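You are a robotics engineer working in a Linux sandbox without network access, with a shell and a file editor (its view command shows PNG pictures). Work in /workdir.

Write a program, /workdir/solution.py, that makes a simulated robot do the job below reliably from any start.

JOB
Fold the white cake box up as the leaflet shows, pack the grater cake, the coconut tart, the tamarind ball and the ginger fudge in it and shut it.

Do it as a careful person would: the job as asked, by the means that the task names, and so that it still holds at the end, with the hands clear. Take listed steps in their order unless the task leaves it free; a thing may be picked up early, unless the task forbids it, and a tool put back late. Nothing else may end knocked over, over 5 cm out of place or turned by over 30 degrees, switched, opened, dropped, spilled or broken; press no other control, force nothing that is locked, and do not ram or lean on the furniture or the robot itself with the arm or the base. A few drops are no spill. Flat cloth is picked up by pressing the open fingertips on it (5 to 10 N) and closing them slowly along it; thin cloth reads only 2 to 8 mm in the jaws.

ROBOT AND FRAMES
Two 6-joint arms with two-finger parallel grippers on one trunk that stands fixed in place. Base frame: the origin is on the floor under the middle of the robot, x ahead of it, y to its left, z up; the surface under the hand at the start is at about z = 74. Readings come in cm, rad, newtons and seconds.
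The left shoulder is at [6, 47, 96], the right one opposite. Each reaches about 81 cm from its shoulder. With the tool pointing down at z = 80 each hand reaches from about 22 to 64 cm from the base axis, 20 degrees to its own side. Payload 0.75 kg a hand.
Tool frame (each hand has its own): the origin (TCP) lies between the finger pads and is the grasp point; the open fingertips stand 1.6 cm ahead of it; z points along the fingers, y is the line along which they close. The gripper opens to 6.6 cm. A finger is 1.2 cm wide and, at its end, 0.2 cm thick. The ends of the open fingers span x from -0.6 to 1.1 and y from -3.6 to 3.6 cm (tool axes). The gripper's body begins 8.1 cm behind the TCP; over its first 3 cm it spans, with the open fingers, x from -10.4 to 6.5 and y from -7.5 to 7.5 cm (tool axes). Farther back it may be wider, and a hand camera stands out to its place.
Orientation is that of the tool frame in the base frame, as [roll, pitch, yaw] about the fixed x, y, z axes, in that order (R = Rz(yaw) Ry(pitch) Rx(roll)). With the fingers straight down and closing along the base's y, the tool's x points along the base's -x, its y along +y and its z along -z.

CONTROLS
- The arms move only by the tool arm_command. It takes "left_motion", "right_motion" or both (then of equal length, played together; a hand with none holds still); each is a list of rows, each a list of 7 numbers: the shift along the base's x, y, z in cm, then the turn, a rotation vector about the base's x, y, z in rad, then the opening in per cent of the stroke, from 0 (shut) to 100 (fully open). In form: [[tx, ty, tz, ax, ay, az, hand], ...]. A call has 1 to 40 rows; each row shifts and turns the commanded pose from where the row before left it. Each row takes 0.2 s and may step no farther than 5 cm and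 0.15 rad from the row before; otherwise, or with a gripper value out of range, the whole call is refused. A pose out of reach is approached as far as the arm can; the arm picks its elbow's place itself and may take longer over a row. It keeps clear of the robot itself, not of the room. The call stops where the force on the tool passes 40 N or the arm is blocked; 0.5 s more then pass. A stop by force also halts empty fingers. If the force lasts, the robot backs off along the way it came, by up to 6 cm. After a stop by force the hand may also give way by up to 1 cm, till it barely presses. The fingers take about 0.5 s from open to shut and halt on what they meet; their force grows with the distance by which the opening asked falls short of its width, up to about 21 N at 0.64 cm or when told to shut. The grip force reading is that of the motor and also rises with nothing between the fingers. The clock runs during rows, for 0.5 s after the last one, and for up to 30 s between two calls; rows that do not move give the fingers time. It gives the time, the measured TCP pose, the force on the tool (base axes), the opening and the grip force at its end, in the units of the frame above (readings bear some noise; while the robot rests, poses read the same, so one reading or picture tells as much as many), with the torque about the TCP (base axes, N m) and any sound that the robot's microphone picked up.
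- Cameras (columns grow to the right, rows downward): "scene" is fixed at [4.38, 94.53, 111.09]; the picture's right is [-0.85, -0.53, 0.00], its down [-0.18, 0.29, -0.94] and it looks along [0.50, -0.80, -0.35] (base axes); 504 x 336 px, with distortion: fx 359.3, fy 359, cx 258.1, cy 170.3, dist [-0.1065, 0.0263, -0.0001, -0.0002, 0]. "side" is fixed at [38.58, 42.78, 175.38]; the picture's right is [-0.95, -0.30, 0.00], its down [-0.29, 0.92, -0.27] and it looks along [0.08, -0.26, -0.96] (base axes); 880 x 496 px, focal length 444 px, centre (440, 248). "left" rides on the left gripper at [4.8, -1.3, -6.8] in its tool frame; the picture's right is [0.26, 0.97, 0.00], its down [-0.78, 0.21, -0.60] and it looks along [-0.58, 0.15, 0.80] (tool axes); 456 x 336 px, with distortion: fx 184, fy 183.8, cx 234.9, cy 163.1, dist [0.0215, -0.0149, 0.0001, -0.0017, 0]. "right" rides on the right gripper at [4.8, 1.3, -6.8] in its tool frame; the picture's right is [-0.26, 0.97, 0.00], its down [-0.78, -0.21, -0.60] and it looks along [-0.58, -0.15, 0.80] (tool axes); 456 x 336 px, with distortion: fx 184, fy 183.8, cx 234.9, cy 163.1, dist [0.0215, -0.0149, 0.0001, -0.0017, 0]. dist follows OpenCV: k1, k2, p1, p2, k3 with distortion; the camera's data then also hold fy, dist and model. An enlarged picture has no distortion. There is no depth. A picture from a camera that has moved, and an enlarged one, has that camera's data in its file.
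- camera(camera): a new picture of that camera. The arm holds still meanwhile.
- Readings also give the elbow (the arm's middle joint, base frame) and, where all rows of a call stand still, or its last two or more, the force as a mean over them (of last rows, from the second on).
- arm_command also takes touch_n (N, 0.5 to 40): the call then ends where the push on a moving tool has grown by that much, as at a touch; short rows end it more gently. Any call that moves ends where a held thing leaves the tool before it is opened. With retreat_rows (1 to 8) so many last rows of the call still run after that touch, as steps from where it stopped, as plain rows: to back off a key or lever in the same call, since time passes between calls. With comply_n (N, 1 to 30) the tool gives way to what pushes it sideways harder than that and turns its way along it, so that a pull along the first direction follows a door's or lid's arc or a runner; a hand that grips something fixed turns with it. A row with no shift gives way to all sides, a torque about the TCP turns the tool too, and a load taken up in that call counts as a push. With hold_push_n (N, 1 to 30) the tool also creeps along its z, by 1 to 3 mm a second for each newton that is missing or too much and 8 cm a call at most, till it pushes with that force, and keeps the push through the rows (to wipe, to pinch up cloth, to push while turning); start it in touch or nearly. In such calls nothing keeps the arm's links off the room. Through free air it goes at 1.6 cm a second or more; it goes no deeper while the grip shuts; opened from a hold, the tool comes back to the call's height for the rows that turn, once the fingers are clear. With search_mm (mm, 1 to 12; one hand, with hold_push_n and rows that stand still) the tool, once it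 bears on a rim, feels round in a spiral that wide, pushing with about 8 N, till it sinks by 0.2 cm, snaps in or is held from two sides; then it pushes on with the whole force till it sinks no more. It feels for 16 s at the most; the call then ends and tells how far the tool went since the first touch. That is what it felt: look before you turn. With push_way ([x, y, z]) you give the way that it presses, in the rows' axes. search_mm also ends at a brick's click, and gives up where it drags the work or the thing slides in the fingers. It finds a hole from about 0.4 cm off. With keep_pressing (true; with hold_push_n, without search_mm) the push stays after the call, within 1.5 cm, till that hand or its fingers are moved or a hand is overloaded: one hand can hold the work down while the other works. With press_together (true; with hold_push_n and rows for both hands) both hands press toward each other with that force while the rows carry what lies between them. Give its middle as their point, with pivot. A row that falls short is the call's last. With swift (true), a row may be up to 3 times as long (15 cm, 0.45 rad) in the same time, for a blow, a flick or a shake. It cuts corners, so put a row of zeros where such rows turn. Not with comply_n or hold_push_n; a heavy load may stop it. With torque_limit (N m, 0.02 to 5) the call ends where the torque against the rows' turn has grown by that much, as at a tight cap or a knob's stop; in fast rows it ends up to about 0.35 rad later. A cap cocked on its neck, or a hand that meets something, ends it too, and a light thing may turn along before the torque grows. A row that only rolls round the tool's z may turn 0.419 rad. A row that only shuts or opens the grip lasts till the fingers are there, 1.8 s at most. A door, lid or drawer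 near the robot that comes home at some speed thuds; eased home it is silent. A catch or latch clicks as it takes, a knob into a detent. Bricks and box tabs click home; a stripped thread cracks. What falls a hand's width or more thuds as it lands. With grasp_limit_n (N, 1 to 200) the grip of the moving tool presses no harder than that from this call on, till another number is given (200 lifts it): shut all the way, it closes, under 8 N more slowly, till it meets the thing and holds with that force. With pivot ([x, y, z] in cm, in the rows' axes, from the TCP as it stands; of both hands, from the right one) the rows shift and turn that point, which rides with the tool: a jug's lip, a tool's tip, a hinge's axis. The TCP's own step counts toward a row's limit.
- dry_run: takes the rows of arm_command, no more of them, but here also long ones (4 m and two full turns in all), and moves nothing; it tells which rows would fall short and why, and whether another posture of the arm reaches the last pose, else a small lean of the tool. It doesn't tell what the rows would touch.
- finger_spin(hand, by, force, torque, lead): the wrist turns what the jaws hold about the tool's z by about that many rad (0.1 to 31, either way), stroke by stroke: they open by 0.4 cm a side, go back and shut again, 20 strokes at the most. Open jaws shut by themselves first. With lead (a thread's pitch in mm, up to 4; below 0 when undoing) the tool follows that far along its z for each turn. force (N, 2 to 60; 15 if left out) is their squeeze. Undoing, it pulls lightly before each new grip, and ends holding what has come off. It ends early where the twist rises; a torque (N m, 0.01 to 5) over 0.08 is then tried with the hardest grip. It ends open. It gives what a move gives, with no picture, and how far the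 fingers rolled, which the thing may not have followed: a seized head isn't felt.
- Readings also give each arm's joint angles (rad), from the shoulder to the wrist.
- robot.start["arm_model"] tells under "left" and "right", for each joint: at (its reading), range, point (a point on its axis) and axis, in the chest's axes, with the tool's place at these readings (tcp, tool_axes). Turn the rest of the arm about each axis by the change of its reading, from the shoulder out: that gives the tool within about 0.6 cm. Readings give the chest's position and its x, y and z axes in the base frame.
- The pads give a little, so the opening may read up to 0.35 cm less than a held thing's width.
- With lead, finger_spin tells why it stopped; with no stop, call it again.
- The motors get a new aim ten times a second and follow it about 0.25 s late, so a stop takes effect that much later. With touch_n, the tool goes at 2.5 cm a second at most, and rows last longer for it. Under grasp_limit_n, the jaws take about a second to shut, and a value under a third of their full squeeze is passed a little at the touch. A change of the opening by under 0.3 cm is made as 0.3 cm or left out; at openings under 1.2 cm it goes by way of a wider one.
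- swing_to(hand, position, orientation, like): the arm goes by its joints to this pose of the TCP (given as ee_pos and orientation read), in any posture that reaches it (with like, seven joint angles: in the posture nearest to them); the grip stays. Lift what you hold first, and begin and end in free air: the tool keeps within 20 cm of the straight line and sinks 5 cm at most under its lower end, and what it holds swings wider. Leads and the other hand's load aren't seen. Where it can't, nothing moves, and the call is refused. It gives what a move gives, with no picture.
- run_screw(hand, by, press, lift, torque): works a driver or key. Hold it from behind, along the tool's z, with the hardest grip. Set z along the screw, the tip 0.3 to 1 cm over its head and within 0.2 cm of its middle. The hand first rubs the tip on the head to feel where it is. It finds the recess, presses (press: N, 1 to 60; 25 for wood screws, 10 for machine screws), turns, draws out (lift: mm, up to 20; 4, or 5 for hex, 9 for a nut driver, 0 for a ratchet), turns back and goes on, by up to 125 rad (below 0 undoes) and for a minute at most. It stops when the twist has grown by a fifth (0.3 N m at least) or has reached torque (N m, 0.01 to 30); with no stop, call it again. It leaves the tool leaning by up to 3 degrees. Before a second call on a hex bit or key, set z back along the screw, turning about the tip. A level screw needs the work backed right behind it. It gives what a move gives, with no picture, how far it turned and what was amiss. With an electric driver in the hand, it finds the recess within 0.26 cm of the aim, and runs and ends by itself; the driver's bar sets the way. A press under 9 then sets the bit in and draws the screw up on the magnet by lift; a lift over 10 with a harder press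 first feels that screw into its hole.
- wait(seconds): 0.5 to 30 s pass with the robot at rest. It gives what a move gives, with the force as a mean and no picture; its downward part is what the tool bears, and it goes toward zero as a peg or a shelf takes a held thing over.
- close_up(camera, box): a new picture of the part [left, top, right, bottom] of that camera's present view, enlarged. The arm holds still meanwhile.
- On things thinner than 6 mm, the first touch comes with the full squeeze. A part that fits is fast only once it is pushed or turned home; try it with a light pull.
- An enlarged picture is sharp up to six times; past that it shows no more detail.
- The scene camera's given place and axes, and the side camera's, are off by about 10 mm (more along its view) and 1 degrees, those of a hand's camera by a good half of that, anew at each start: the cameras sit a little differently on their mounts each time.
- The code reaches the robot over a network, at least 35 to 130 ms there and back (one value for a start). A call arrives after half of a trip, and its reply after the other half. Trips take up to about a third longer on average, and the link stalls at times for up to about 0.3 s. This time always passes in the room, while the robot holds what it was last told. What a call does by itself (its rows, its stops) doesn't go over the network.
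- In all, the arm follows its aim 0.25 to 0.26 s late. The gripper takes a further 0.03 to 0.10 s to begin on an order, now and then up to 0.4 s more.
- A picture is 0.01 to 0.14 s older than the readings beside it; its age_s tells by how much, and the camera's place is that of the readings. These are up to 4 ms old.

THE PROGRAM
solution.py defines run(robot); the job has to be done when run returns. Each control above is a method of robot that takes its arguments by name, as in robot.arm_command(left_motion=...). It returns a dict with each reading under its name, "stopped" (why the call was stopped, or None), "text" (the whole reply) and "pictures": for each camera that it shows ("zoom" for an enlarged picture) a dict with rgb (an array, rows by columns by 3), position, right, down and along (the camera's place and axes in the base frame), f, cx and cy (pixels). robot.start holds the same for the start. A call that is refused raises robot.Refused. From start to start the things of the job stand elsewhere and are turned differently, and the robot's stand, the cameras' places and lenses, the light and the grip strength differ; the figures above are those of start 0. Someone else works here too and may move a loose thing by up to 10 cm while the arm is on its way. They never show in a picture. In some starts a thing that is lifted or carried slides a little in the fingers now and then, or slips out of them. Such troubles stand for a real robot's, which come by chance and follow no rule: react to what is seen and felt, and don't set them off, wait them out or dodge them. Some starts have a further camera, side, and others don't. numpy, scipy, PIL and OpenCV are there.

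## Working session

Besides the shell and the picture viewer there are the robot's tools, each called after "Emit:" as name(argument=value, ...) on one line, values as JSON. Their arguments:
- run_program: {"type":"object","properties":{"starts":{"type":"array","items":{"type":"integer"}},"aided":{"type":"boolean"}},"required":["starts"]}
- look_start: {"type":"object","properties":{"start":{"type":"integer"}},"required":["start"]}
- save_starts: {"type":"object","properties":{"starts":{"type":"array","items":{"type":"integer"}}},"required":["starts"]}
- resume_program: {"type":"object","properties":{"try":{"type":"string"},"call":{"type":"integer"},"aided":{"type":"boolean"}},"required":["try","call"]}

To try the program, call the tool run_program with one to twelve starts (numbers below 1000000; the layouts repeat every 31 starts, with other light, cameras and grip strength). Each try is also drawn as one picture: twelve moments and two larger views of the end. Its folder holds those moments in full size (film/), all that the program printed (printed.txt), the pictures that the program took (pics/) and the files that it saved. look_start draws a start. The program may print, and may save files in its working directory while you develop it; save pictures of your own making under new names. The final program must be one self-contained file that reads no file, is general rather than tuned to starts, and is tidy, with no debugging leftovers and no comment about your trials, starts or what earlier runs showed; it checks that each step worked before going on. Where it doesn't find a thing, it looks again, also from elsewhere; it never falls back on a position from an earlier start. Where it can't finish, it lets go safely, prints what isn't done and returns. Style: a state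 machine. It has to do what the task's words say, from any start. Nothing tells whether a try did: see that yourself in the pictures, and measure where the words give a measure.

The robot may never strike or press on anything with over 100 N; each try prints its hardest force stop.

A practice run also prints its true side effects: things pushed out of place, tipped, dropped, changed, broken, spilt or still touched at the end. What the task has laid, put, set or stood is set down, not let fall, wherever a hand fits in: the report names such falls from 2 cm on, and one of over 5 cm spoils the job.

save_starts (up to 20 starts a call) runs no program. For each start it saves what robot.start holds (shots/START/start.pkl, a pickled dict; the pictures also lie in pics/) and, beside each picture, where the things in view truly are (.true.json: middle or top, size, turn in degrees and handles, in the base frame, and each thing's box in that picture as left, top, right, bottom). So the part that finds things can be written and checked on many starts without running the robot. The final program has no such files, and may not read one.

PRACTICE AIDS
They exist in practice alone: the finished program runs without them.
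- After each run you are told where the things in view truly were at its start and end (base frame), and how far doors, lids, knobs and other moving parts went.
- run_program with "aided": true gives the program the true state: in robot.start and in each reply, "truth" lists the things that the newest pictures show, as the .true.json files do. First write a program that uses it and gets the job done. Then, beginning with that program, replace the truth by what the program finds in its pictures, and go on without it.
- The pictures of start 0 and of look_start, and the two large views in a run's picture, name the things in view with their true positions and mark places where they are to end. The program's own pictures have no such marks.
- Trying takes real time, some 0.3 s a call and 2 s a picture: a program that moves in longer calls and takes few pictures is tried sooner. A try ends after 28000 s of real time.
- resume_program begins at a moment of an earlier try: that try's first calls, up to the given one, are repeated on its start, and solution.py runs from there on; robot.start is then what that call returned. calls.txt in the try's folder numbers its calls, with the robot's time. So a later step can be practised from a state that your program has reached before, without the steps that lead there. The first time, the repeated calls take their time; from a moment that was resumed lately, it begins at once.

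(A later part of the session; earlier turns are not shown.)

Emit:
run_program(starts=[5,6,10,21,14,655], aided=true)

```text
start 5: the program ran to its end; ended at 1072 s after 675 calls; force stops 0; side effects: none; picture: runs/191_start5/film.png
truly, at the start (base frame, cm): white cake box middle [53.5, 33.5, 74.1], turned 160.0 degrees; grater cake middle [57.3, -8.4, 75.5], turned -126.0 degrees; white cake box inside top [53.5, 33.3, 74.3], turned 160.0 degrees; coconut tart middle [52.2, -14.6, 75.4], turned -130.0 degrees; tamarind ball middle [63.7, -13.8, 75.7], turned -130.0 degrees; ginger fudge middle [58.6, -20.0, 75.4], turned -50.0 degrees; cracked valve middle [37.0, -63.0, 75.0], turned -90.0 degrees; new valve middle [45.0, -72.0, 75.0], turned -90.0 degrees; white cake box right lid wing middle [37.0, 16.0, 74.1], turned to 0.0 degrees (shut 90.0, open 0.0); white cake box right back ear middle [39.8, 26.7, 74.1], turned to 0.0 degrees (shut 90.0, open 0.0); white cake box lid middle [46.1, 13.1, 74.1], turned to 0.0 degrees (shut 90.0, open 0.0); white cake box lid flap middle [42.7, 3.5, 74.1], turned to 0.0 degrees (shut 90.0, open 0.0); pump piston middle [60.0, -80.0, 81.9], turned -90.0 degrees; white cake box back wall middle [49.7, 23.0, 74.1], turned to -0.0 degrees (shut 90.0, open 0.0); pump head plate middle [38.0, -97.0, 74.6], turned -90.0 degrees; white cake box right side middle [43.5, 37.1, 74.1], turned to 0.0 degrees (shut 90.0, open 0.0)
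truly, at the end (base frame, cm): white cake box middle [35.9, 12.8, 74.1], turned -13.0 degrees; grater cake middle [39.6, 14.4, 75.4], turned -103.0 degrees; white cake box inside top [35.9, 12.9, 74.3], turned -13.0 degrees; coconut tart middle [32.2, 10.6, 75.3], turned -102.0 degrees; tamarind ball middle [38.2, 9.4, 75.6], turned -72.0 degrees; ginger fudge middle [33.5, 16.0, 75.3], turned -13.0 degrees; white cake box left back ear middle [32.5, 22.1, 76.6], turned to 89.5 degrees (shut 90.0, open 0.0); white cake box back wall middle [37.9, 21.3, 76.6], turned to 87.6 degrees (shut 90.0, open 0.0); white cake box wall top middle [34.0, 4.6, 79.1], turned to 89.9 degrees (shut 90.0, open 0.0); white cake box right back ear middle [43.0, 19.7, 76.6], turned to 89.5 degrees (shut 90.0, open 0.0); white cake box right front ear middle [39.1, 3.4, 76.6], turned to 89.6 degrees (shut 90.0, open 0.0); white cake box front wall middle [33.9, 4.3, 76.6], turned to 89.4 degrees (shut 90.0, open 0.0); white cake box lid middle [36.0, 13.4, 78.7], turned to 94.7 degrees (shut 90.0, open 0.0); white cake box inner wall middle [34.1, 5.0, 76.6], turned to 89.3 degrees (shut 90.0, open 0.0); white cake box left lid wing middle [28.5, 15.0, 76.8], turned to 91.4 degrees (shut 90.0, open 0.0); white cake box lid flap middle [34.2, 5.4, 76.4], turned to 85.0 degrees (shut 90.0, open 0.0)
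truly, parts that move: white cake box right lid wing turns from 90 (shut) to 0 (open) degrees: 0 at the start, 0 to 172 on the way, 101.9 at the end; white cake box right back ear turns from 90 (shut) to 0 (open) degrees: 0 at the start, -21.6 to 160.5 on the way, 89.5 at the end; white cake box lid turns from 90 (shut) to 0 (open) degrees: 0 at the start, -1.3 to 94.7 on the way, 94.7 at the end; white cake box lid flap turns from 90 (shut) to 0 (open) degrees: 0 at the start, 0 to 121 on the way, 85 at the end; white cake box back wall turns from 90 (shut) to 0 (open) degrees: -0 at the start, -2.7 to 90.5 on the way, 87.6 at the end; white cake box right side turns from 90 (shut) to 0 (open) degrees: 0 at the start, -0.1 to 145.6 on the way, 89.6 at the end; white cake box left lid wing turns from 90 (shut) to 0 (open) degrees: 0 at the start, 0 to 155.6 on the way, 91.4 at the end; white cake box left back ear turns from 90 (shut) to 0 (open) degrees: 0 at the start, -27.8 to 157.3 on the way, 89.5 at the end

start 6: the program ran to its end; ended at 1014 s after 576 calls; force stops 0; side effects: none; picture: runs/191_start6/film.png
truly, at the start (base frame, cm): white cake box middle [40.2, 28.1, 74.1], turned 16.0 degrees; grater cake middle [50.7, -15.4, 75.5], turned 70.0 degrees; white cake box inside top [40.1, 28.2, 74.3], turned 16.0 degrees; coconut tart middle [54.0, -8.0, 75.4], turned 66.0 degrees; tamarind ball middle [43.1, -11.9, 75.7], turned 66.0 degrees; ginger fudge middle [46.3, -4.6, 75.4], turned 146.0 degrees; cooling tray middle [48.5, -10.0, 74.6], turned 66.0 degrees; white cake box front wall middle [43.3, 17.4, 74.1], turned to -0.0 degrees (shut 90.0, open 0.0); white cake box left front ear middle [33.1, 14.3, 74.1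], turned to -0.0 degrees (shut 90.0, open 0.0); white cake box wall top middle [44.0, 14.7, 74.1], turned to -0.0 degrees (shut 90.0, open 0.0); white cake box inner wall middle [44.8, 12.1, 74.1], turned to -0.0 degrees (shut 90.0, open 0.0); white cake box left side middle [30.0, 25.1, 74.1], turned to -0.0 degrees (shut 90.0, open 0.0); white cake box right front ear middle [53.5, 20.2, 74.1], turned to -0.0 degrees (shut 90.0, open 0.0); white cake box right side middle [50.4, 31.0, 74.1], turned to -0.0 degrees (shut 90.0, open 0.0); white cake box back wall middle [37.1, 38.8, 74.1], turned to -0.0 degrees (shut 90.0, open 0.0); white cake box left back ear middle [26.9, 35.8, 74.1], turned to 0.0 degrees (shut 90.0, open 0.0)
truly, at the end (base frame, cm): white cake box middle [35.8, 13.1, 74.1], turned -14.0 degrees; grater cake middle [39.6, 15.0, 75.4], turned 75.0 degrees; white cake box inside top [35.9, 13.3, 74.3], turned -14.0 degrees; coconut tart middle [32.1, 11.1, 75.3], turned 93.0 degrees; tamarind ball middle [38.4, 9.8, 75.6], turned 92.0 degrees; ginger fudge middle [33.6, 16.5, 75.3], turned 166.0 degrees; white cake box left back ear middle [32.6, 22.5, 76.6], turned to 89.4 degrees (shut 90.0, open 0.0); white cake box back wall middle [37.9, 21.6, 76.6], turned to 87.6 degrees (shut 90.0, open 0.0); cooling tray middle [47.8, -9.2, 74.6], turned 66.0 degrees; white cake box right back ear middle [43.1, 19.9, 76.6], turned to 89.5 degrees (shut 90.0, open 0.0); white cake box wall top middle [33.9, 5.0, 79.1], turned to 90.0 degrees (shut 90.0, open 0.0); white cake box lid middle [36.0, 13.8, 78.7], turned to 94.7 degrees (shut 90.0, open 0.0); white cake box right front ear middle [39.0, 3.8, 76.6], turned to 89.6 degrees (shut 90.0, open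 0.0); white cake box left lid wing middle [28.9, 15.3, 76.8], turned to 102.0 degrees (shut 90.0, open 0.0); white cake box front wall middle [33.8, 4.7, 76.6], turned to 89.4 degrees (shut 90.0, open 0.0); white cake box left side middle [27.9, 15.0, 76.6], turned to 89.9 degrees (shut 90.0, open 0.0)
truly, parts that move: white cake box front wall turns from 90 (shut) to 0 (open) degrees: -0 at the start, -2.9 to 91.1 on the way, 89.4 at the end; white cake box left front ear turns from 90 (shut) to 0 (open) degrees: -0 at the start, -28.4 to 158.3 on the way, 89.6 at the end; white cake box wall top turns from 90 (shut) to 0 (open) degrees: -0 at the start, -1.7 to 96.9 on the way, 90 at the end; white cake box inner wall turns from 90 (shut) to 0 (open) degrees: -0 at the start, -9.8 to 107.7 on the way, 89.1 at the end; white cake box left side turns from 90 (shut) to 0 (open) degrees: -0 at the start, -0 to 148.4 on the way, 89.9 at the end; white cake box right front ear turns from 90 (shut) to 0 (open) degrees: -0 at the start, -27.8 to 159.2 on the way, 89.6 at the end; white cake box right side turns from 90 (shut) to 0 (open) degrees: -0 at the start, -0 to 148.1 on the way, 89.6 at the end; white cake box back wall turns from 90 (shut) to 0 (open) degrees: -0 at the start, -2.7 to 90.5 on the way, 87.6 at the end

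start 10: the program ran to its end; ended at 1059 s after 670 calls; force stops 0; side effects: sweet tray was pushed out of place; picture: runs/191_start10/film.png
truly, at the start (base frame, cm): white cake box middle [47.7, 29.3, 74.1], turned 35.0 degrees; grater cake middle [43.5, 1.4, 75.5], turned -133.0 degrees; white cake box inside top [47.6, 29.5, 74.3], turned 35.0 degrees; coconut tart middle [37.7, -4.1, 75.4], turned -137.0 degrees; tamarind ball middle [49.3, -4.7, 75.7], turned -137.0 degrees; ginger fudge middle [43.5, -10.2, 75.4], turned -57.0 degrees; cooling tray middle [43.5, -4.4, 74.6], turned -137.0 degrees; white cake box left side middle [39.0, 23.2, 74.1], turned to 0.0 degrees (shut 90.0, open 0.0); white cake box back wall middle [41.3, 38.4, 74.1], turned to -0.0 degrees (shut 90.0, open 0.0); white cake box left back ear middle [32.7, 32.3, 74.1], turned to 0.0 degrees (shut 90.0, open 0.0); white cake box front wall middle [54.1, 20.2, 74.1], turned to -0.0 degrees (shut 90.0, open 0.0); white cake box left front ear middle [45.5, 14.0, 74.1], turned to -0.0 degrees (shut 90.0, open 0.0); white cake box right side middle [56.4, 35.5, 74.1], turned to 0.0 degrees (shut 90.0, open 0.0); white cake box wall top middle [55.7, 18.0, 74.1], turned to -0.0 degrees (shut 90.0, open 0.0); white cake box right back ear middle [50.0, 44.5, 74.1], turned to 0.0 degrees (shut 90.0, open 0.0); white cake box inner wall middle [57.3, 15.7, 74.1], turned to 0.0 degrees (shut 90.0, open 0.0)
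truly, at the end (base frame, cm): white cake box middle [26.8, -10.7, 74.1], turned -8.0 degrees; grater cake middle [48.4, -8.6, 75.5], turned -133.0 degrees; white cake box inside top [26.8, -10.6, 74.3], turned -8.0 degrees; coconut tart middle [42.6, -14.1, 75.4], turned -137.0 degrees; tamarind ball middle [54.1, -14.8, 75.7], turned -137.0 degrees; ginger fudge middle [48.3, -20.2, 75.4], turned -57.0 degrees; white cake box wall top middle [25.7, -19.0, 79.1], turned to 86.4 degrees (shut 90.0, open 0.0); white cake box right front ear middle [30.9, -19.7, 76.7], turned to 89.6 degrees (shut 90.0, open 0.0); white cake box right side middle [34.9, -11.8, 76.6], turned to 89.0 degrees (shut 90.0, open 0.0); white cake box inner wall middle [25.7, -18.6, 76.7], turned to 92.7 degrees (shut 90.0, open 0.0); white cake box front wall middle [25.6, -19.3, 76.6], turned to 89.4 degrees (shut 90.0, open 0.0); white cake box lid flap middle [30.0, 13.3, 89.8], turned to 60.8 degrees (shut 90.0, open 0.0); white cake box left front ear middle [20.5, -18.3, 76.6], turned to 89.6 degrees (shut 90.0, open 0.0); white cake box right back ear middle [33.3, -3.0, 76.6], turned to 86.3 degrees (shut 90.0, open 0.0); cooling tray middle [48.3, -14.4, 74.6], turned -137.0 degrees; white cake box right lid wing middle [36.4, 5.9, 84.0], turned to 102.6 degrees (shut 90.0, open 0.0)
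truly, parts that move: white cake box left side turns from 90 (shut) to 0 (open) degrees: 0 at the start, 0 to 160.6 on the way, 90.1 at the end; white cake box back wall turns from 90 (shut) to 0 (open) degrees: -0 at the start, -2.8 to 90.5 on the way, 33.9 at the end; white cake box left back ear turns from 90 (shut) to 0 (open) degrees: 0 at the start, -72.2 to 157.3 on the way, 86.2 at the end; white cake box front wall turns from 90 (shut) to 0 (open) degrees: -0 at the start, -5.3 to 91.1 on the way, 89.4 at the end; white cake box left front ear turns from 90 (shut) to 0 (open) degrees: -0 at the start, -71.8 to 157.6 on the way, 89.6 at the end; white cake box right side turns from 90 (shut) to 0 (open) degrees: 0 at the start, 0 to 144.2 on the way, 89 at the end; white cake box wall top turns from 90 (shut) to 0 (open) degrees: -0 at the start, -3.7 to 97.4 on the way, 86.4 at the end; white cake box right back ear turns from 90 (shut) to 0 (open) degrees: 0 at the start, -18 to 158.2 on the way, 86.3 at the end

start 21: the program ran to its end; ended at 927 s after 511 calls; force stops 0; side effects: sweet tray was pushed out of place; picture: runs/191_start21/film.png
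truly, at the start (base frame, cm): white cake box middle [47.7, 34.2, 74.1], turned -22.0 degrees; grater cake middle [44.4, -1.4, 75.5], turned -16.0 degrees; white cake box inside top [47.8, 34.4, 74.3], turned -22.0 degrees; coconut tart middle [51.9, -4.1, 75.4], turned -20.0 degrees; tamarind ball middle [47.2, 6.5, 75.7], turned -20.0 degrees; ginger fudge middle [54.8, 3.8, 75.4], turned 60.0 degrees; white cake box left side middle [37.9, 38.3, 74.1], turned to 0.0 degrees (shut 90.0, open 0.0); white cake box left back ear middle [42.1, 48.5, 74.1], turned to 0.0 degrees (shut 90.0, open 0.0); white cake box back wall middle [51.9, 44.5, 74.1], turned to -0.0 degrees (shut 90.0, open 0.0); white cake box left front ear middle [33.6, 27.9, 74.1], turned to -0.0 degrees (shut 90.0, open 0.0); white cake box front wall middle [43.5, 23.9, 74.1], turned to -0.0 degrees (shut 90.0, open 0.0); white cake box right side middle [57.5, 30.2, 74.1], turned to 0.0 degrees (shut 90.0, open 0.0); white cake box wall top middle [42.4, 21.4, 74.1], turned to -0.0 degrees (shut 90.0, open 0.0); white cake box left lid wing middle [47.2, 58.3, 74.1], turned to 0.0 degrees (shut 90.0, open 0.0); white cake box right back ear middle [61.7, 40.4, 74.1], turned to 0.0 degrees (shut 90.0, open 0.0); white cake box lid middle [56.0, 54.3, 74.1], turned to 0.0 degrees (shut 90.0, open 0.0)
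truly, at the end (base frame, cm): white cake box middle [31.3, -14.5, 74.1], turned 0.0 degrees; grater cake middle [48.3, -15.4, 75.5], turned -15.0 degrees; white cake box inside top [31.3, -14.3, 74.3], turned 0.0 degrees; coconut tart middle [56.0, -18.2, 75.4], turned -20.0 degrees; tamarind ball middle [51.3, -7.5, 75.7], turned -20.0 degrees; ginger fudge middle [58.9, -10.3, 75.4], turned 60.0 degrees; white cake box wall top middle [31.3, -22.8, 79.1], turned to 87.8 degrees (shut 90.0, open 0.0); white cake box right front ear middle [36.5, -22.8, 76.6], turned to 89.6 degrees (shut 90.0, open 0.0); white cake box inner wall middle [31.3, -22.5, 76.7], turned to 91.4 degrees (shut 90.0, open 0.0); white cake box right side middle [39.5, -14.5, 76.6], turned to 89.7 degrees (shut 90.0, open 0.0); white cake box front wall middle [31.3, -23.2, 76.6], turned to 89.4 degrees (shut 90.0, open 0.0); white cake box left front ear middle [26.1, -22.8, 76.6], turned to 89.6 degrees (shut 90.0, open 0.0); white cake box right back ear middle [36.8, -6.1, 76.6], turned to 87.8 degrees (shut 90.0, open 0.0); white cake box left side middle [23.2, -14.5, 76.6], turned to 89.7 degrees (shut 90.0, open 0.0); white cake box left back ear middle [25.9, -6.0, 76.6], turned to 86.2 degrees (shut 90.0, open 0.0); white cake box back wall middle [31.4, -3.6, 75.3], turned to 27.0 degrees (shut 90.0, open 0.0)
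truly, parts that move: white cake box left side turns from 90 (shut) to 0 (open) degrees: 0 at the start, 0 to 147.5 on the way, 89.7 at the end; white cake box left back ear turns from 90 (shut) to 0 (open) degrees: 0 at the start, -27.3 to 157.3 on the way, 86.2 at the end; white cake box back wall turns from 90 (shut) to 0 (open) degrees: -0 at the start, -2.7 to 87.2 on the way, 27 at the end; white cake box left front ear turns from 90 (shut) to 0 (open) degrees: -0 at the start, -26.9 to 158.3 on the way, 89.6 at the end; white cake box front wall turns from 90 (shut) to 0 (open) degrees: -0 at the start, -5.8 to 91 on the way, 89.4 at the end; white cake box right side turns from 90 (shut) to 0 (open) degrees: 0 at the start, 0 to 148.1 on the way, 89.7 at the end; white cake box wall top turns from 90 (shut) to 0 (open) degrees: -0 at the start, -3.3 to 97.3 on the way, 87.8 at the end; white cake box left lid wing turns from 90 (shut) to 0 (open) degrees: 0 at the start, 0 to 171.9 on the way, 98.3 at the end

start 14: the program ran to its end; ended at 989 s after 564 calls; force stops 0; side effects: none; picture: runs/191_start14/film.png
truly, at the start (base frame, cm): white cake box middle [55.5, 33.6, 74.1], turned 9.0 degrees; grater cake middle [49.6, -5.7, 75.5], turned -141.0 degrees; white cake box inside top [55.5, 33.7, 74.3], turned 9.0 degrees; coconut tart middle [43.1, -10.4, 75.4], turned -145.0 degrees; tamarind ball middle [54.4, -12.6, 75.7], turned -145.0 degrees; ginger fudge middle [47.9, -17.2, 75.4], turned -65.0 degrees; cooling tray middle [48.8, -11.5, 74.6], turned -145.0 degrees; white cake box left front ear middle [46.8, 20.8, 74.1], turned to -0.0 degrees (shut 90.0, open 0.0); white cake box left side middle [45.0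, 31.9, 74.1], turned to 0.0 degrees (shut 90.0, open 0.0); white cake box inner wall middle [58.2, 17.1, 74.1], turned to 0.0 degrees (shut 90.0, open 0.0); white cake box wall top middle [57.7, 19.8, 74.1], turned to -0.0 degrees (shut 90.0, open 0.0); white cake box front wall middle [57.3, 22.6, 74.1], turned to -0.0 degrees (shut 90.0, open 0.0); white cake box left back ear middle [43.3, 42.8, 74.1], turned to 0.0 degrees (shut 90.0, open 0.0)
truly, at the end (base frame, cm): white cake box middle [36.2, 11.9, 74.1], turned -11.0 degrees; grater cake middle [39.4, 12.4, 75.4], turned -101.0 degrees; coconut tart middle [32.8, 9.5, 75.3], turned -115.0 degrees; tamarind ball middle [38.8, 8.0, 75.9], turned -120.0 degrees; ginger fudge middle [33.5, 15.4, 75.3], turned -101.0 degrees; cooling tray middle [48.7, -11.4, 74.6], turned -145.0 degrees; white cake box left back ear middle [32.5, 21.2, 76.6], turned to 89.4 degrees (shut 90.0, open 0.0); white cake box back wall middle [37.9, 20.5, 76.6], turned to 87.6 degrees (shut 90.0, open 0.0); white cake box wall top middle [34.6, 3.7, 79.1], turned to 88.0 degrees (shut 90.0, open 0.0); white cake box right back ear middle [43.1, 19.1, 76.6], turned to 89.4 degrees (shut 90.0, open 0.0); white cake box right front ear middle [39.8, 2.8, 76.6], turned to 89.6 degrees (shut 90.0, open 0.0); white cake box front wall middle [34.6, 3.4, 76.6], turned to 89.4 degrees (shut 90.0, open 0.0); white cake box inner wall middle [34.7, 4.1, 76.7], turned to 91.1 degrees (shut 90.0, open 0.0); white cake box lid flap middle [34.8, 4.6, 76.4], turned to 85.0 degrees (shut 90.0, open 0.0); white cake box lid middle [36.3, 12.6, 78.7], turned to 94.7 degrees (shut 90.0, open 0.0); white cake box left front ear middle [29.5, 4.7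, 76.6], turned to 89.6 degrees (shut 90.0, open 0.0)
truly, parts that move: white cake box left front ear turns from 90 (shut) to 0 (open) degrees: -0 at the start, -28.2 to 156.2 on the way, 89.6 at the end; white cake box left side turns from 90 (shut) to 0 (open) degrees: 0 at the start, 0 to 148.4 on the way, 89.7 at the end; white cake box inner wall turns from 90 (shut) to 0 (open) degrees: 0 at the start, -10.7 to 108.9 on the way, 91.1 at the end; white cake box wall top turns from 90 (shut) to 0 (open) degrees: -0 at the start, -2.6 to 97.3 on the way, 88 at the end; white cake box front wall turns from 90 (shut) to 0 (open) degrees: -0 at the start, -4.8 to 90.7 on the way, 89.4 at the end; white cake box left back ear turns from 90 (shut) to 0 (open) degrees: 0 at the start, -28.8 to 156.6 on the way, 89.4 at the end; white cake box left lid wing turns from 90 (shut) to 0 (open) degrees: 0 at the start, 0 to 172 on the way, 102 at the end; white cake box back wall turns from 90 (shut) to 0 (open) degrees: -0 at the start, -2.7 to 90.5 on the way, 87.6 at the end

start 655: the program ran to its end; ended at 980 s after 581 calls; force stops 0; side effects: none; picture: runs/191_start655/film.png
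truly, at the start (base frame, cm): white cake box middle [47.5, 29.6, 74.1], turned -20.0 degrees; grater cake middle [51.9, -15.6, 75.5], turned -52.0 degrees; white cake box inside top [47.5, 29.8, 74.3], turned -20.0 degrees; coconut tart middle [56.4, -22.2, 75.4], turned -56.0 degrees; tamarind ball middle [58.9, -10.9, 75.7], turned -56.0 degrees; ginger fudge middle [63.4, -17.5, 75.4], turned 24.0 degrees; white cake box front wall middle [43.6, 19.1, 74.1], turned to -0.0 degrees (shut 90.0, open 0.0); white cake box wall top middle [42.7, 16.5, 74.1], turned to -0.0 degrees (shut 90.0, open 0.0); white cake box left front ear middle [33.7, 22.7, 74.1], turned to -0.0 degrees (shut 90.0, open 0.0); white cake box inner wall middle [41.7, 14.0, 74.1], turned to 0.0 degrees (shut 90.0, open 0.0); white cake box left side middle [37.5, 33.3, 74.1], turned to 0.0 degrees (shut 90.0, open 0.0); cooling tray middle [57.6, -16.6, 74.6], turned -56.0 degrees; white cake box right front ear middle [53.6, 15.4, 74.1], turned to -0.0 degrees (shut 90.0, open 0.0); white cake box right side middle [57.5, 25.9, 74.1], turned to 0.0 degrees (shut 90.0, open 0.0); white cake box back wall middle [51.3, 40.0, 74.1], turned to -0.0 degrees (shut 90.0, open 0.0); white cake box left back ear middle [41.4, 43.6, 74.1], turned to 0.0 degrees (shut 90.0, open 0.0)
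truly, at the end (base frame, cm): white cake box middle [36.8, 12.7, 74.1], turned -13.0 degrees; grater cake middle [40.4, 13.8, 75.4], turned -13.0 degrees; white cake box inside top [36.9, 12.9, 74.3], turned -13.0 degrees; coconut tart middle [33.2, 9.8, 75.3], turned -28.0 degrees; tamarind ball middle [39.4, 9.1, 75.6], turned -28.0 degrees; ginger fudge middle [34.4, 15.9, 75.3], turned 78.0 degrees; white cake box left back ear middle [33.4, 22.1, 76.6], turned to 89.4 degrees (shut 90.0, open 0.0); white cake box back wall middle [38.7, 21.3, 76.6], turned to 87.6 degrees (shut 90.0, open 0.0); white cake box wall top middle [35.0, 4.6, 79.1], turned to 81.7 degrees (shut 90.0, open 0.0); white cake box right back ear middle [43.9, 19.7, 76.6], turned to 89.4 degrees (shut 90.0, open 0.0); white cake box front wall middle [34.9, 4.3, 76.6], turned to 89.5 degrees (shut 90.0, open 0.0); white cake box lid middle [37.0, 13.4, 78.7], turned to 94.7 degrees (shut 90.0, open 0.0); white cake box inner wall middle [35.1, 5.0, 76.7], turned to 97.3 degrees (shut 90.0, open 0.0); cooling tray middle [57.7, -16.6, 74.6], turned -56.0 degrees; white cake box left lid wing middle [29.8, 14.8, 76.8], turned to 101.9 degrees (shut 90.0, open 0.0); white cake box lid flap middle [35.2, 5.4, 76.4], turned to 85.1 degrees (shut 90.0, open 0.0)
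truly, parts that move: white cake box front wall turns from 90 (shut) to 0 (open) degrees: -0 at the start, -5.5 to 90.9 on the way, 89.5 at the end; white cake box wall top turns from 90 (shut) to 0 (open) degrees: -0 at the start, -1.4 to 97.1 on the way, 81.7 at the end; white cake box left front ear turns from 90 (shut) to 0 (open) degrees: -0 at the start, -72.3 to 156.7 on the way, 89.6 at the end; white cake box inner wall turns from 90 (shut) to 0 (open) degrees: 0 at the start, -10.1 to 107.5 on the way, 97.3 at the end; white cake box left side turns from 90 (shut) to 0 (open) degrees: 0 at the start, 0 to 160.8 on the way, 89.8 at the end; white cake box right front ear turns from 90 (shut) to 0 (open) degrees: -0 at the start, -27.8 to 159.5 on the way, 89.6 at the end; white cake box right side turns from 90 (shut) to 0 (open) degrees: 0 at the start, 0 to 148.3 on the way, 89.9 at the end; white cake box back wall turns from 90 (shut) to 0 (open) degrees: -0 at the start, -2.8 to 90.5 on the way, 87.6 at the end
```

```bash
cd /workdir; python3 tools/rep.py 6; for r in $(ls -d runs/* | tail -6); do grep -m1 "  tray" $r/out.txt; done
```

```text
191_start10 sv tray pl pl pl pl 90:lid=18/18 tf 142:Sr=86/86 166:Sl=96/95 190:El=87/87 205:Er=88/87 soft c 250:FEr=84/87 277:FEl=88/87 303:lf=50/47 325:roll=90/90 seat c 368:Wr=104/103 c 408:Wl=104/103 436:flap=61/60 back c [carry: the box is not where it was] find_again c [carry: the left hand did not get to its pose] c [carry: the left hand did not get to its pose] c [carry: the left hand did not get to its pose] c [carry: the left hand did not get to its pose] c [carry: the left hand did not get to its pose] c [carry: the left hand did not get to its pose] c [carry: the left hand did not get to its pose] c [carry: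 the left hand did not get to its pose] c [carry: the left hand did not get to its pose] c [carry: the left hand did not get to its pose] c [carry: the left hand did not get to its pose] c [carry: the left hand did not get to its pose] c [Gave up at carry: the sweets are not all packed, the lid is not shut.]
191_start14 sv pl pl 54:lid=16/17 tf 103:Sr=87/87 127:Sl=89/88 151:El=86/86 165:Er=89/88 soft c 208:FEr=87/87 234:FEl=88/86 259:lf=47/46 280:roll=89/90 seat c 322:Wr=104/103 c 364:Wl=104/103 394:flap=64/62 back c p p p p 509:chk c 527:shut=94/94 [The box is folded, packed and shut.]
191_start21 sv tray pl pl 69:lid=18/18 tf 118:Sr=88/88 142:Sl=89/88 166:El=88/87 180:Er=89/88 soft c 224:FEr=83/87 250:FEr=94/92 276:FEl=89/87 304:lf=48/46 326:roll=90/90 seat c 368:Wr=104/103 c 409:Wl=100/98 438:flap=75/62 back c [carry: the box is not where it was] find_again find_again find_again find_again find_again find_again find_again [Gave up at find_again: the sweets are not all packed, the lid is not shut.]
191_start5 sv tray pl pl pl pl pl pl pl pl pl 146:lid=15/17 tf 198:Sr=86/86 222:Sl=89/88 248:El=85/86 263:Er=88/88 soft c 305:FEr=97/88 332:FEl=92/88 357:lf=47/46 379:roll=89/90 seat c 420:Wr=104/103 c 461:Wl=94/92 491:flap=53/60 back c p p p p 605:chk c 623:shut=94/94 tray [The box is folded, packed and shut.]
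191_start6 sv tray pl 55:lid=17/18 tf 104:Sr=88/88 128:Sl=89/88 152:El=86/86 166:Er=88/88 soft c 209:FEr=87/88 234:FEl=88/87 260:lf=49/47 282:roll=92/90 seat c 326:Wr=104/103 c 366:Wl=104/103 395:flap=65/61 back c p p p p 505:chk c 523:shut=92/95 tray [The box is folded, packed and shut.]
191_start655 sv pl pl 52:lid=18/17 tf 100:Sr=88/88 126:Sl=96/95 150:El=87/86 164:Er=89/88 soft c 207:FEr=90/87 233:FEl=89/86 258:lf=51/46 279:roll=90/90 seat c 324:Wr=104/103 c 365:Wl=104/103 394:flap=62/61 back c p p [pack ginger fudge: the ginger fudge is not in the hand] seek p p p 526:chk c 544:shut=95/94 [The box is folded, packed and shut.]
      tray [ 25. -32.] [43.  -4.8] 43 true ([43.5, -4.4], -137.0)
      tray [ 30. -28.] [ 50.1 -11.4] 37 true ([48.8, -11.5], -145.0)
      tray [ 31. -32.] [49.5  0.6] 71 true ([49.6, 1.2], -20.0)
      tray [ 30. -32.] [ 57.9 -13.8] 50 true ([57.9, -14.2], -130.0)
      tray [ 30. -31.] [47.8 -9.2] 66 true ([48.5, -10.0], 66.0)
      tray [ 29. -31.] [ 56.5 -16. ] -55 true ([57.6, -16.6], -56.0)
```

```bash
cd /workdir; for r in 191_start21 191_start10; do n=$(grep -n " raise_back" runs/$r/trace.txt | tail -1 | cut -d: -f1); tail -n +$n runs/$r/trace.txt | head -40 | tail -27 | cut -c1-150; echo; done
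```

```text
470 14r r w6.59 (11.3 -29.1 21.5) (8.6 -23.1 21.4) F 3 11 1
471 40r l w3.49 (-9.2 5.4 16.5) (-6.0 6.8 16.1) F 13 -4 1
472 6r l w3.49 (-10.1 3.3 9.7) (-6.6 3.2 9.6) F 2 -1 4
474 0.18 0.4s (37.9 10.3 -25) d[ 6.2 24.3 -0.8] -28 lid=25/10 flap=71/69 Rwing=98/103
carry: the box is not where it was
475 6r l w5.00 (-10.7 3.0 14.5) (-5.7 2.9 14.3) F -1 1 -5
476 18r l w6.59 (-12.7 18.6 22.4) (-15.5 24.6 22.6) F 7 0 -2
477 3r r w6.59 (11.7 -29.1 20.4) (8.9 -23.1 20.4) F 0 2 4
479 0.18 0.5s (37.9 10.3 -25) d[ 6.6 24.8  0.1] -25 bwall=9/27 lid=25/? Rwing=98/?
479 find_again t845
480 3r l w6.59 (-12.9 18.7 22.6) (-15.7 24.7 22.6) F 9 0 2
481 3r r w6.59 (11.7 -29.3 20.3) (8.9 -23.4 20.4) F 4 11 1
482 14r l w6.59 (-4.1 -14.7 25.2) (-10.0 -12.0 25.9) F -15 14 -8
484 find_again t852
485 14r l w6.59 (-13.2 19.0 23.2) (-16.0 24.9 23.0) F 10 0 3
486 3r r w6.59 (11.8 -29.3 20.7) (9.0 -23.3 20.6) F -3 -10 -3
487 10r l w6.59 (-11.3 -6.1 25.2) (-14.1 -0.1 25.3) F -9 6 -5
489 find_again t863
490 10r l w6.59 (-13.0 18.8 22.3) (-15.8 24.8 22.2) F 5 0 4
491 3r r w6.59 (11.5 -29.5 20.1) (8.7 -23.5 20.1) F 5 12 2
492 14r l w6.59 (-10.5 4.6 26.0) (-5.1 8.4 26.4) F -10 4 -4
494 find_again t875
495 14r l w6.59 (-12.9 18.6 22.5) (-15.7 24.6 22.6) F 11 0 3
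496 3r r w6.59 (11.8 -29.3 20.6) (9.0 -23.4 20.6) F -4 -10 -3
497 14r l w6.59 (-15.7 10.0 26.6) (-10.3 13.8 27.0) F -9 3 -5
499 find_again t887
500 14r l w6.59 (-13.0 18.7 22.3) (-15.8 24.7 22.4) F 2 0 2

470 14r r w6.56 (10.1 -29.4 21.4) (7.7 -23.3 21.2) F 4 10 -1
471 40r l w3.50 (-9.5 4.6 16.9) (-6.1 5.3 16.6) F 8 -3 0
472 5r l w3.50 (-10.0 3.3 9.7) (-6.5 3.2 9.6) F 2 0 5
474 0.40 0.4s (37.7 10.2 -21) d[11.  20.7  0.1] -14 bwall=19/34
carry: the box is not where it was
475 6r l w5.00 (-10.6 4.0 14.2) (-5.6 3.9 14.1) F -1 0 -7
476 21r l w6.58 (-11.6 19.5 22.7) (-13.9 25.6 22.9) F 10 -1 0
477 3r r w6.56 (10.0 -29.7 20.6) (7.6 -23.6 20.6) F 4 10 2
479 0.29 0.8s (37.7 10.2 -21) d[10.9 20.9  0.1] -13 bwall=19/?
479 find_again t784
480 3r l w6.58 (-11.6 19.5 22.4) (-14.0 25.7 22.4) F 10 -1 2
481 3r r w6.56 (9.8 -29.8 20.4) (7.5 -23.7 20.4) F 4 10 0
482 22r l w6.58 (4.4 13.4 25.8) (10.8 12.3 25.0) F -12 3 -3
487 0.67 2.5s (26.7 -11.0 -8) d[-0.1 -0.3  0. ] 0 bwall=33/? Lbear=82/?
487 carry t793
488 3r r w6.56 (10.7 -9.1 20.9) (9.8 -2.6 20.9) F -3 -7 -6
489 38r l w3.49 (-6.9 3.7 9.5) (-10.4 3.7 9.7) F 1 -2 4
! 489 left  n: row 38 (row 38: the arm would meet the robot's body; short by 0.6 cm and 0.0 rad)
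492 0.68 1.1s (26.8 -11.0 -7) d[-0.  -0.3  0. ] 1 flap=66/? Lbear=81/86
493 2r l w3.49 (-6.2 2.9 9.2) (-9.7 2.9 9.1) F -4 12 2
l [3, -10, 1] m-0.05
494 4r l w3.49 (-6.2 2.8 9.2) (-9.7 2.8 9.1) F -2 9 2
! 494 left  n: row 1 (row 1: the arm would meet the robot's body; short by 2.3 cm and 0.017 rad)
495 4r l w3.49 (-6.2 2.8 9.2) (-9.7 2.8 9.1) F -1 7 1
! 495 left  n: row 1 (row 1: the arm would meet the robot's body; short by 1.5 cm and 0.0 rad)
496 4r l w3.49 (-6.2 2.8 9.2) (-9.7 2.8 9.1) F -2 8 1
! 496 left  n: row 1 (row 1: the arm would meet the robot's body; short by 1.6 cm and 0.0 rad)
```

```bash
cd /workdir; awk '/ pack ginger/{c++} c==1' runs/191_start655/trace.txt | head -20 | cut -c1-150; echo; awk '/ pack tamarind/,/ shut /' runs/191_start14/trace.txt | cut -c1-150 | head -24
```

```text
458 pack ginger fudge t768
459 3r l w6.58 (-6.6 23.0 22.3) (-8.2 29.4 22.3) F 10 -2 2
460 19r r w5.59 (33.8 -21.1 9.4) (30.7 -16.5 9.3) F 1 1 4
see 461 ball [1. 1.] 0 fudge [-0.   0.6] 0
462 2r r w5.59 (35.2 -20.1 8.9) (31.8 -15.7 9.0) F -13 -11 1
r [50, 0, 26, 1] m0.22
463 3r r w5.59 (35.3 -20.4 3.6) (31.9 -15.9 3.5) F 4 3 4
464 4r r w5.59 (36.0 -19.5 3.0) (32.6 -15.0 3.0) F -11 -11 14
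465 6r r w1.79 (34.7 -17.4 3.0) (33.6 -16.0 3.0) F -1 0 12
466 3r r w1.79 (34.7 -17.4 3.0) (33.7 -16.0 3.0) F -1 1 12
467 25r r w0.00 (-3.3 2.1 6.7) F -4 -16 1
width 1.79
pack ginger fudge: the ginger fudge is not in the hand
468 3r l w6.58 (-6.6 23.2 22.5) (-8.1 29.6 22.5) F -8 1 -4
469 6r r w2.99 (-1.8 0.4 11.3) (-4.8 0.4 11.3) F 4 16 -3
470 16r r w6.60 (8.0 -28.6 21.7) (6.4 -22.2 21.5) F 6 11 0
472 0.86 0.1s (35.2 8.6 -14) d[-0.5  0.2  0. ] 0
472 seek ginger fudge t804
473 3r l w6.58 (-6.9 23.1 22.1) (-8.5 29.5 22.1) F 10 -1 2
474 5r r w6.60 (16.4 -25.4 22.5) (14.8 -19.0 22.9) F -9 -10 -3

492 pack tamarind ball t863
493 3r l w6.60 (-7.9 24.0 22.3) (-9.5 30.4 22.4) F -1 1 -3
494 40r r w5.92 (19.9 -13.0 9.2) (25.3 -15.5 9.1) F 2 2 4
see 495 tart [ 0.3 -0.8] 0 ball [0.  0.1] 0
496 2r r w5.92 (20.5 -13.5 8.8) (25.8 -16.1 8.8) F 13 14 -2
r [50, 0, 16, 0] m0.29
497 3r r w5.92 (20.3 -13.6 3.9) (25.6 -16.2 3.9) F 2 3 2
498 2r r w5.92 (20.4 -13.5 3.5) (25.7 -16.0 3.5) F -8 -10 3
499 4r r w5.92 (20.2 -13.5 0.8) (25.5 -16.0 0.8) F 2 2 4
500 6r r w3.18 (21.4 -14.2 0.5) (24.3 -15.6 0.5) F 3 4 5
501 3r r w3.15 (21.4 -14.2 0.6) (24.3 -15.6 0.5) F -6 -6 4
502 17r r w3.15 (2.1 -2.6 9.2) (5.2 -2.6 9.2) F -6 -17 0
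505 0.84 0.2s (35.9 7.6 -14) d[-0.   0.3  0.1] -0
506 4r r w3.15 (1.6 -3.1 3.3) (4.8 -3.1 3.3) F 2 3 4
507 4r r w3.15 (1.7 -2.7 1.4) (4.8 -2.7 1.5) F -3 -12 4
508 5r r w4.15 (1.2 -2.6 1.4) (5.4 -2.7 1.4) F -5 -14 3
509 5r r w4.15 (1.3 -2.5 10.0) (5.4 -2.5 10.0) F 0 -2 -6
width 3.15
509 check_packing t894
510 3r l w6.60 (-8.1 23.8 22.4) (-9.7 30.2 22.4) F 4 -1 2
511 16r r w6.60 (-12.9 -5.1 17.1) (-10.3 0.5 19.4) F 1 3 5
see 512 fudge [-0.   0.1] 5 cake [0.7 0.1] -3 tart [0.5 0.1] 0 ball [0.9 0.2] 0
515 0.84 0.2s (35.7 7.6 -14) d[-0.2  0.3  0.1] -0
515 carry t899
```

```bash
cd /workdir && ls && wc -l src/*.py && cat mk.sh && ls runs 2>/dev/null | tail -12
```

```text
__pycache__
exp
mk.sh
pics
runs
shots
solution.py
src
start0
tools
view
  124 src/bench.py
   97 src/box.py
  292 src/core.py
  520 src/job.py
  236 src/machine.py
  127 src/room.py
  341 src/sight.py
  217 src/ways.py
 1954 total
#!/bin/bash
# mk.sh script.py [run call]
cd /workdir && { cat src/core.py src/box.py src/sight.py src/room.py src/ways.py src/bench.py src/job.py src/machine.py exp/dbg2.py "$1"; 
if [ -n "$2" ]; then python3 -c "
import pickle,glob
print('STATE=%r'%pickle.load(open(glob.glob('runs/$2*/states.pkl')[0],'rb'))[$3])"; fi; } > solution.py && python3 -m py_compile solution.py
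184_start18
185_start18
186_start18
187_start5
188_start5
189_start5
191_start10
191_start14
191_start21
191_start5
191_start6
191_start655
```

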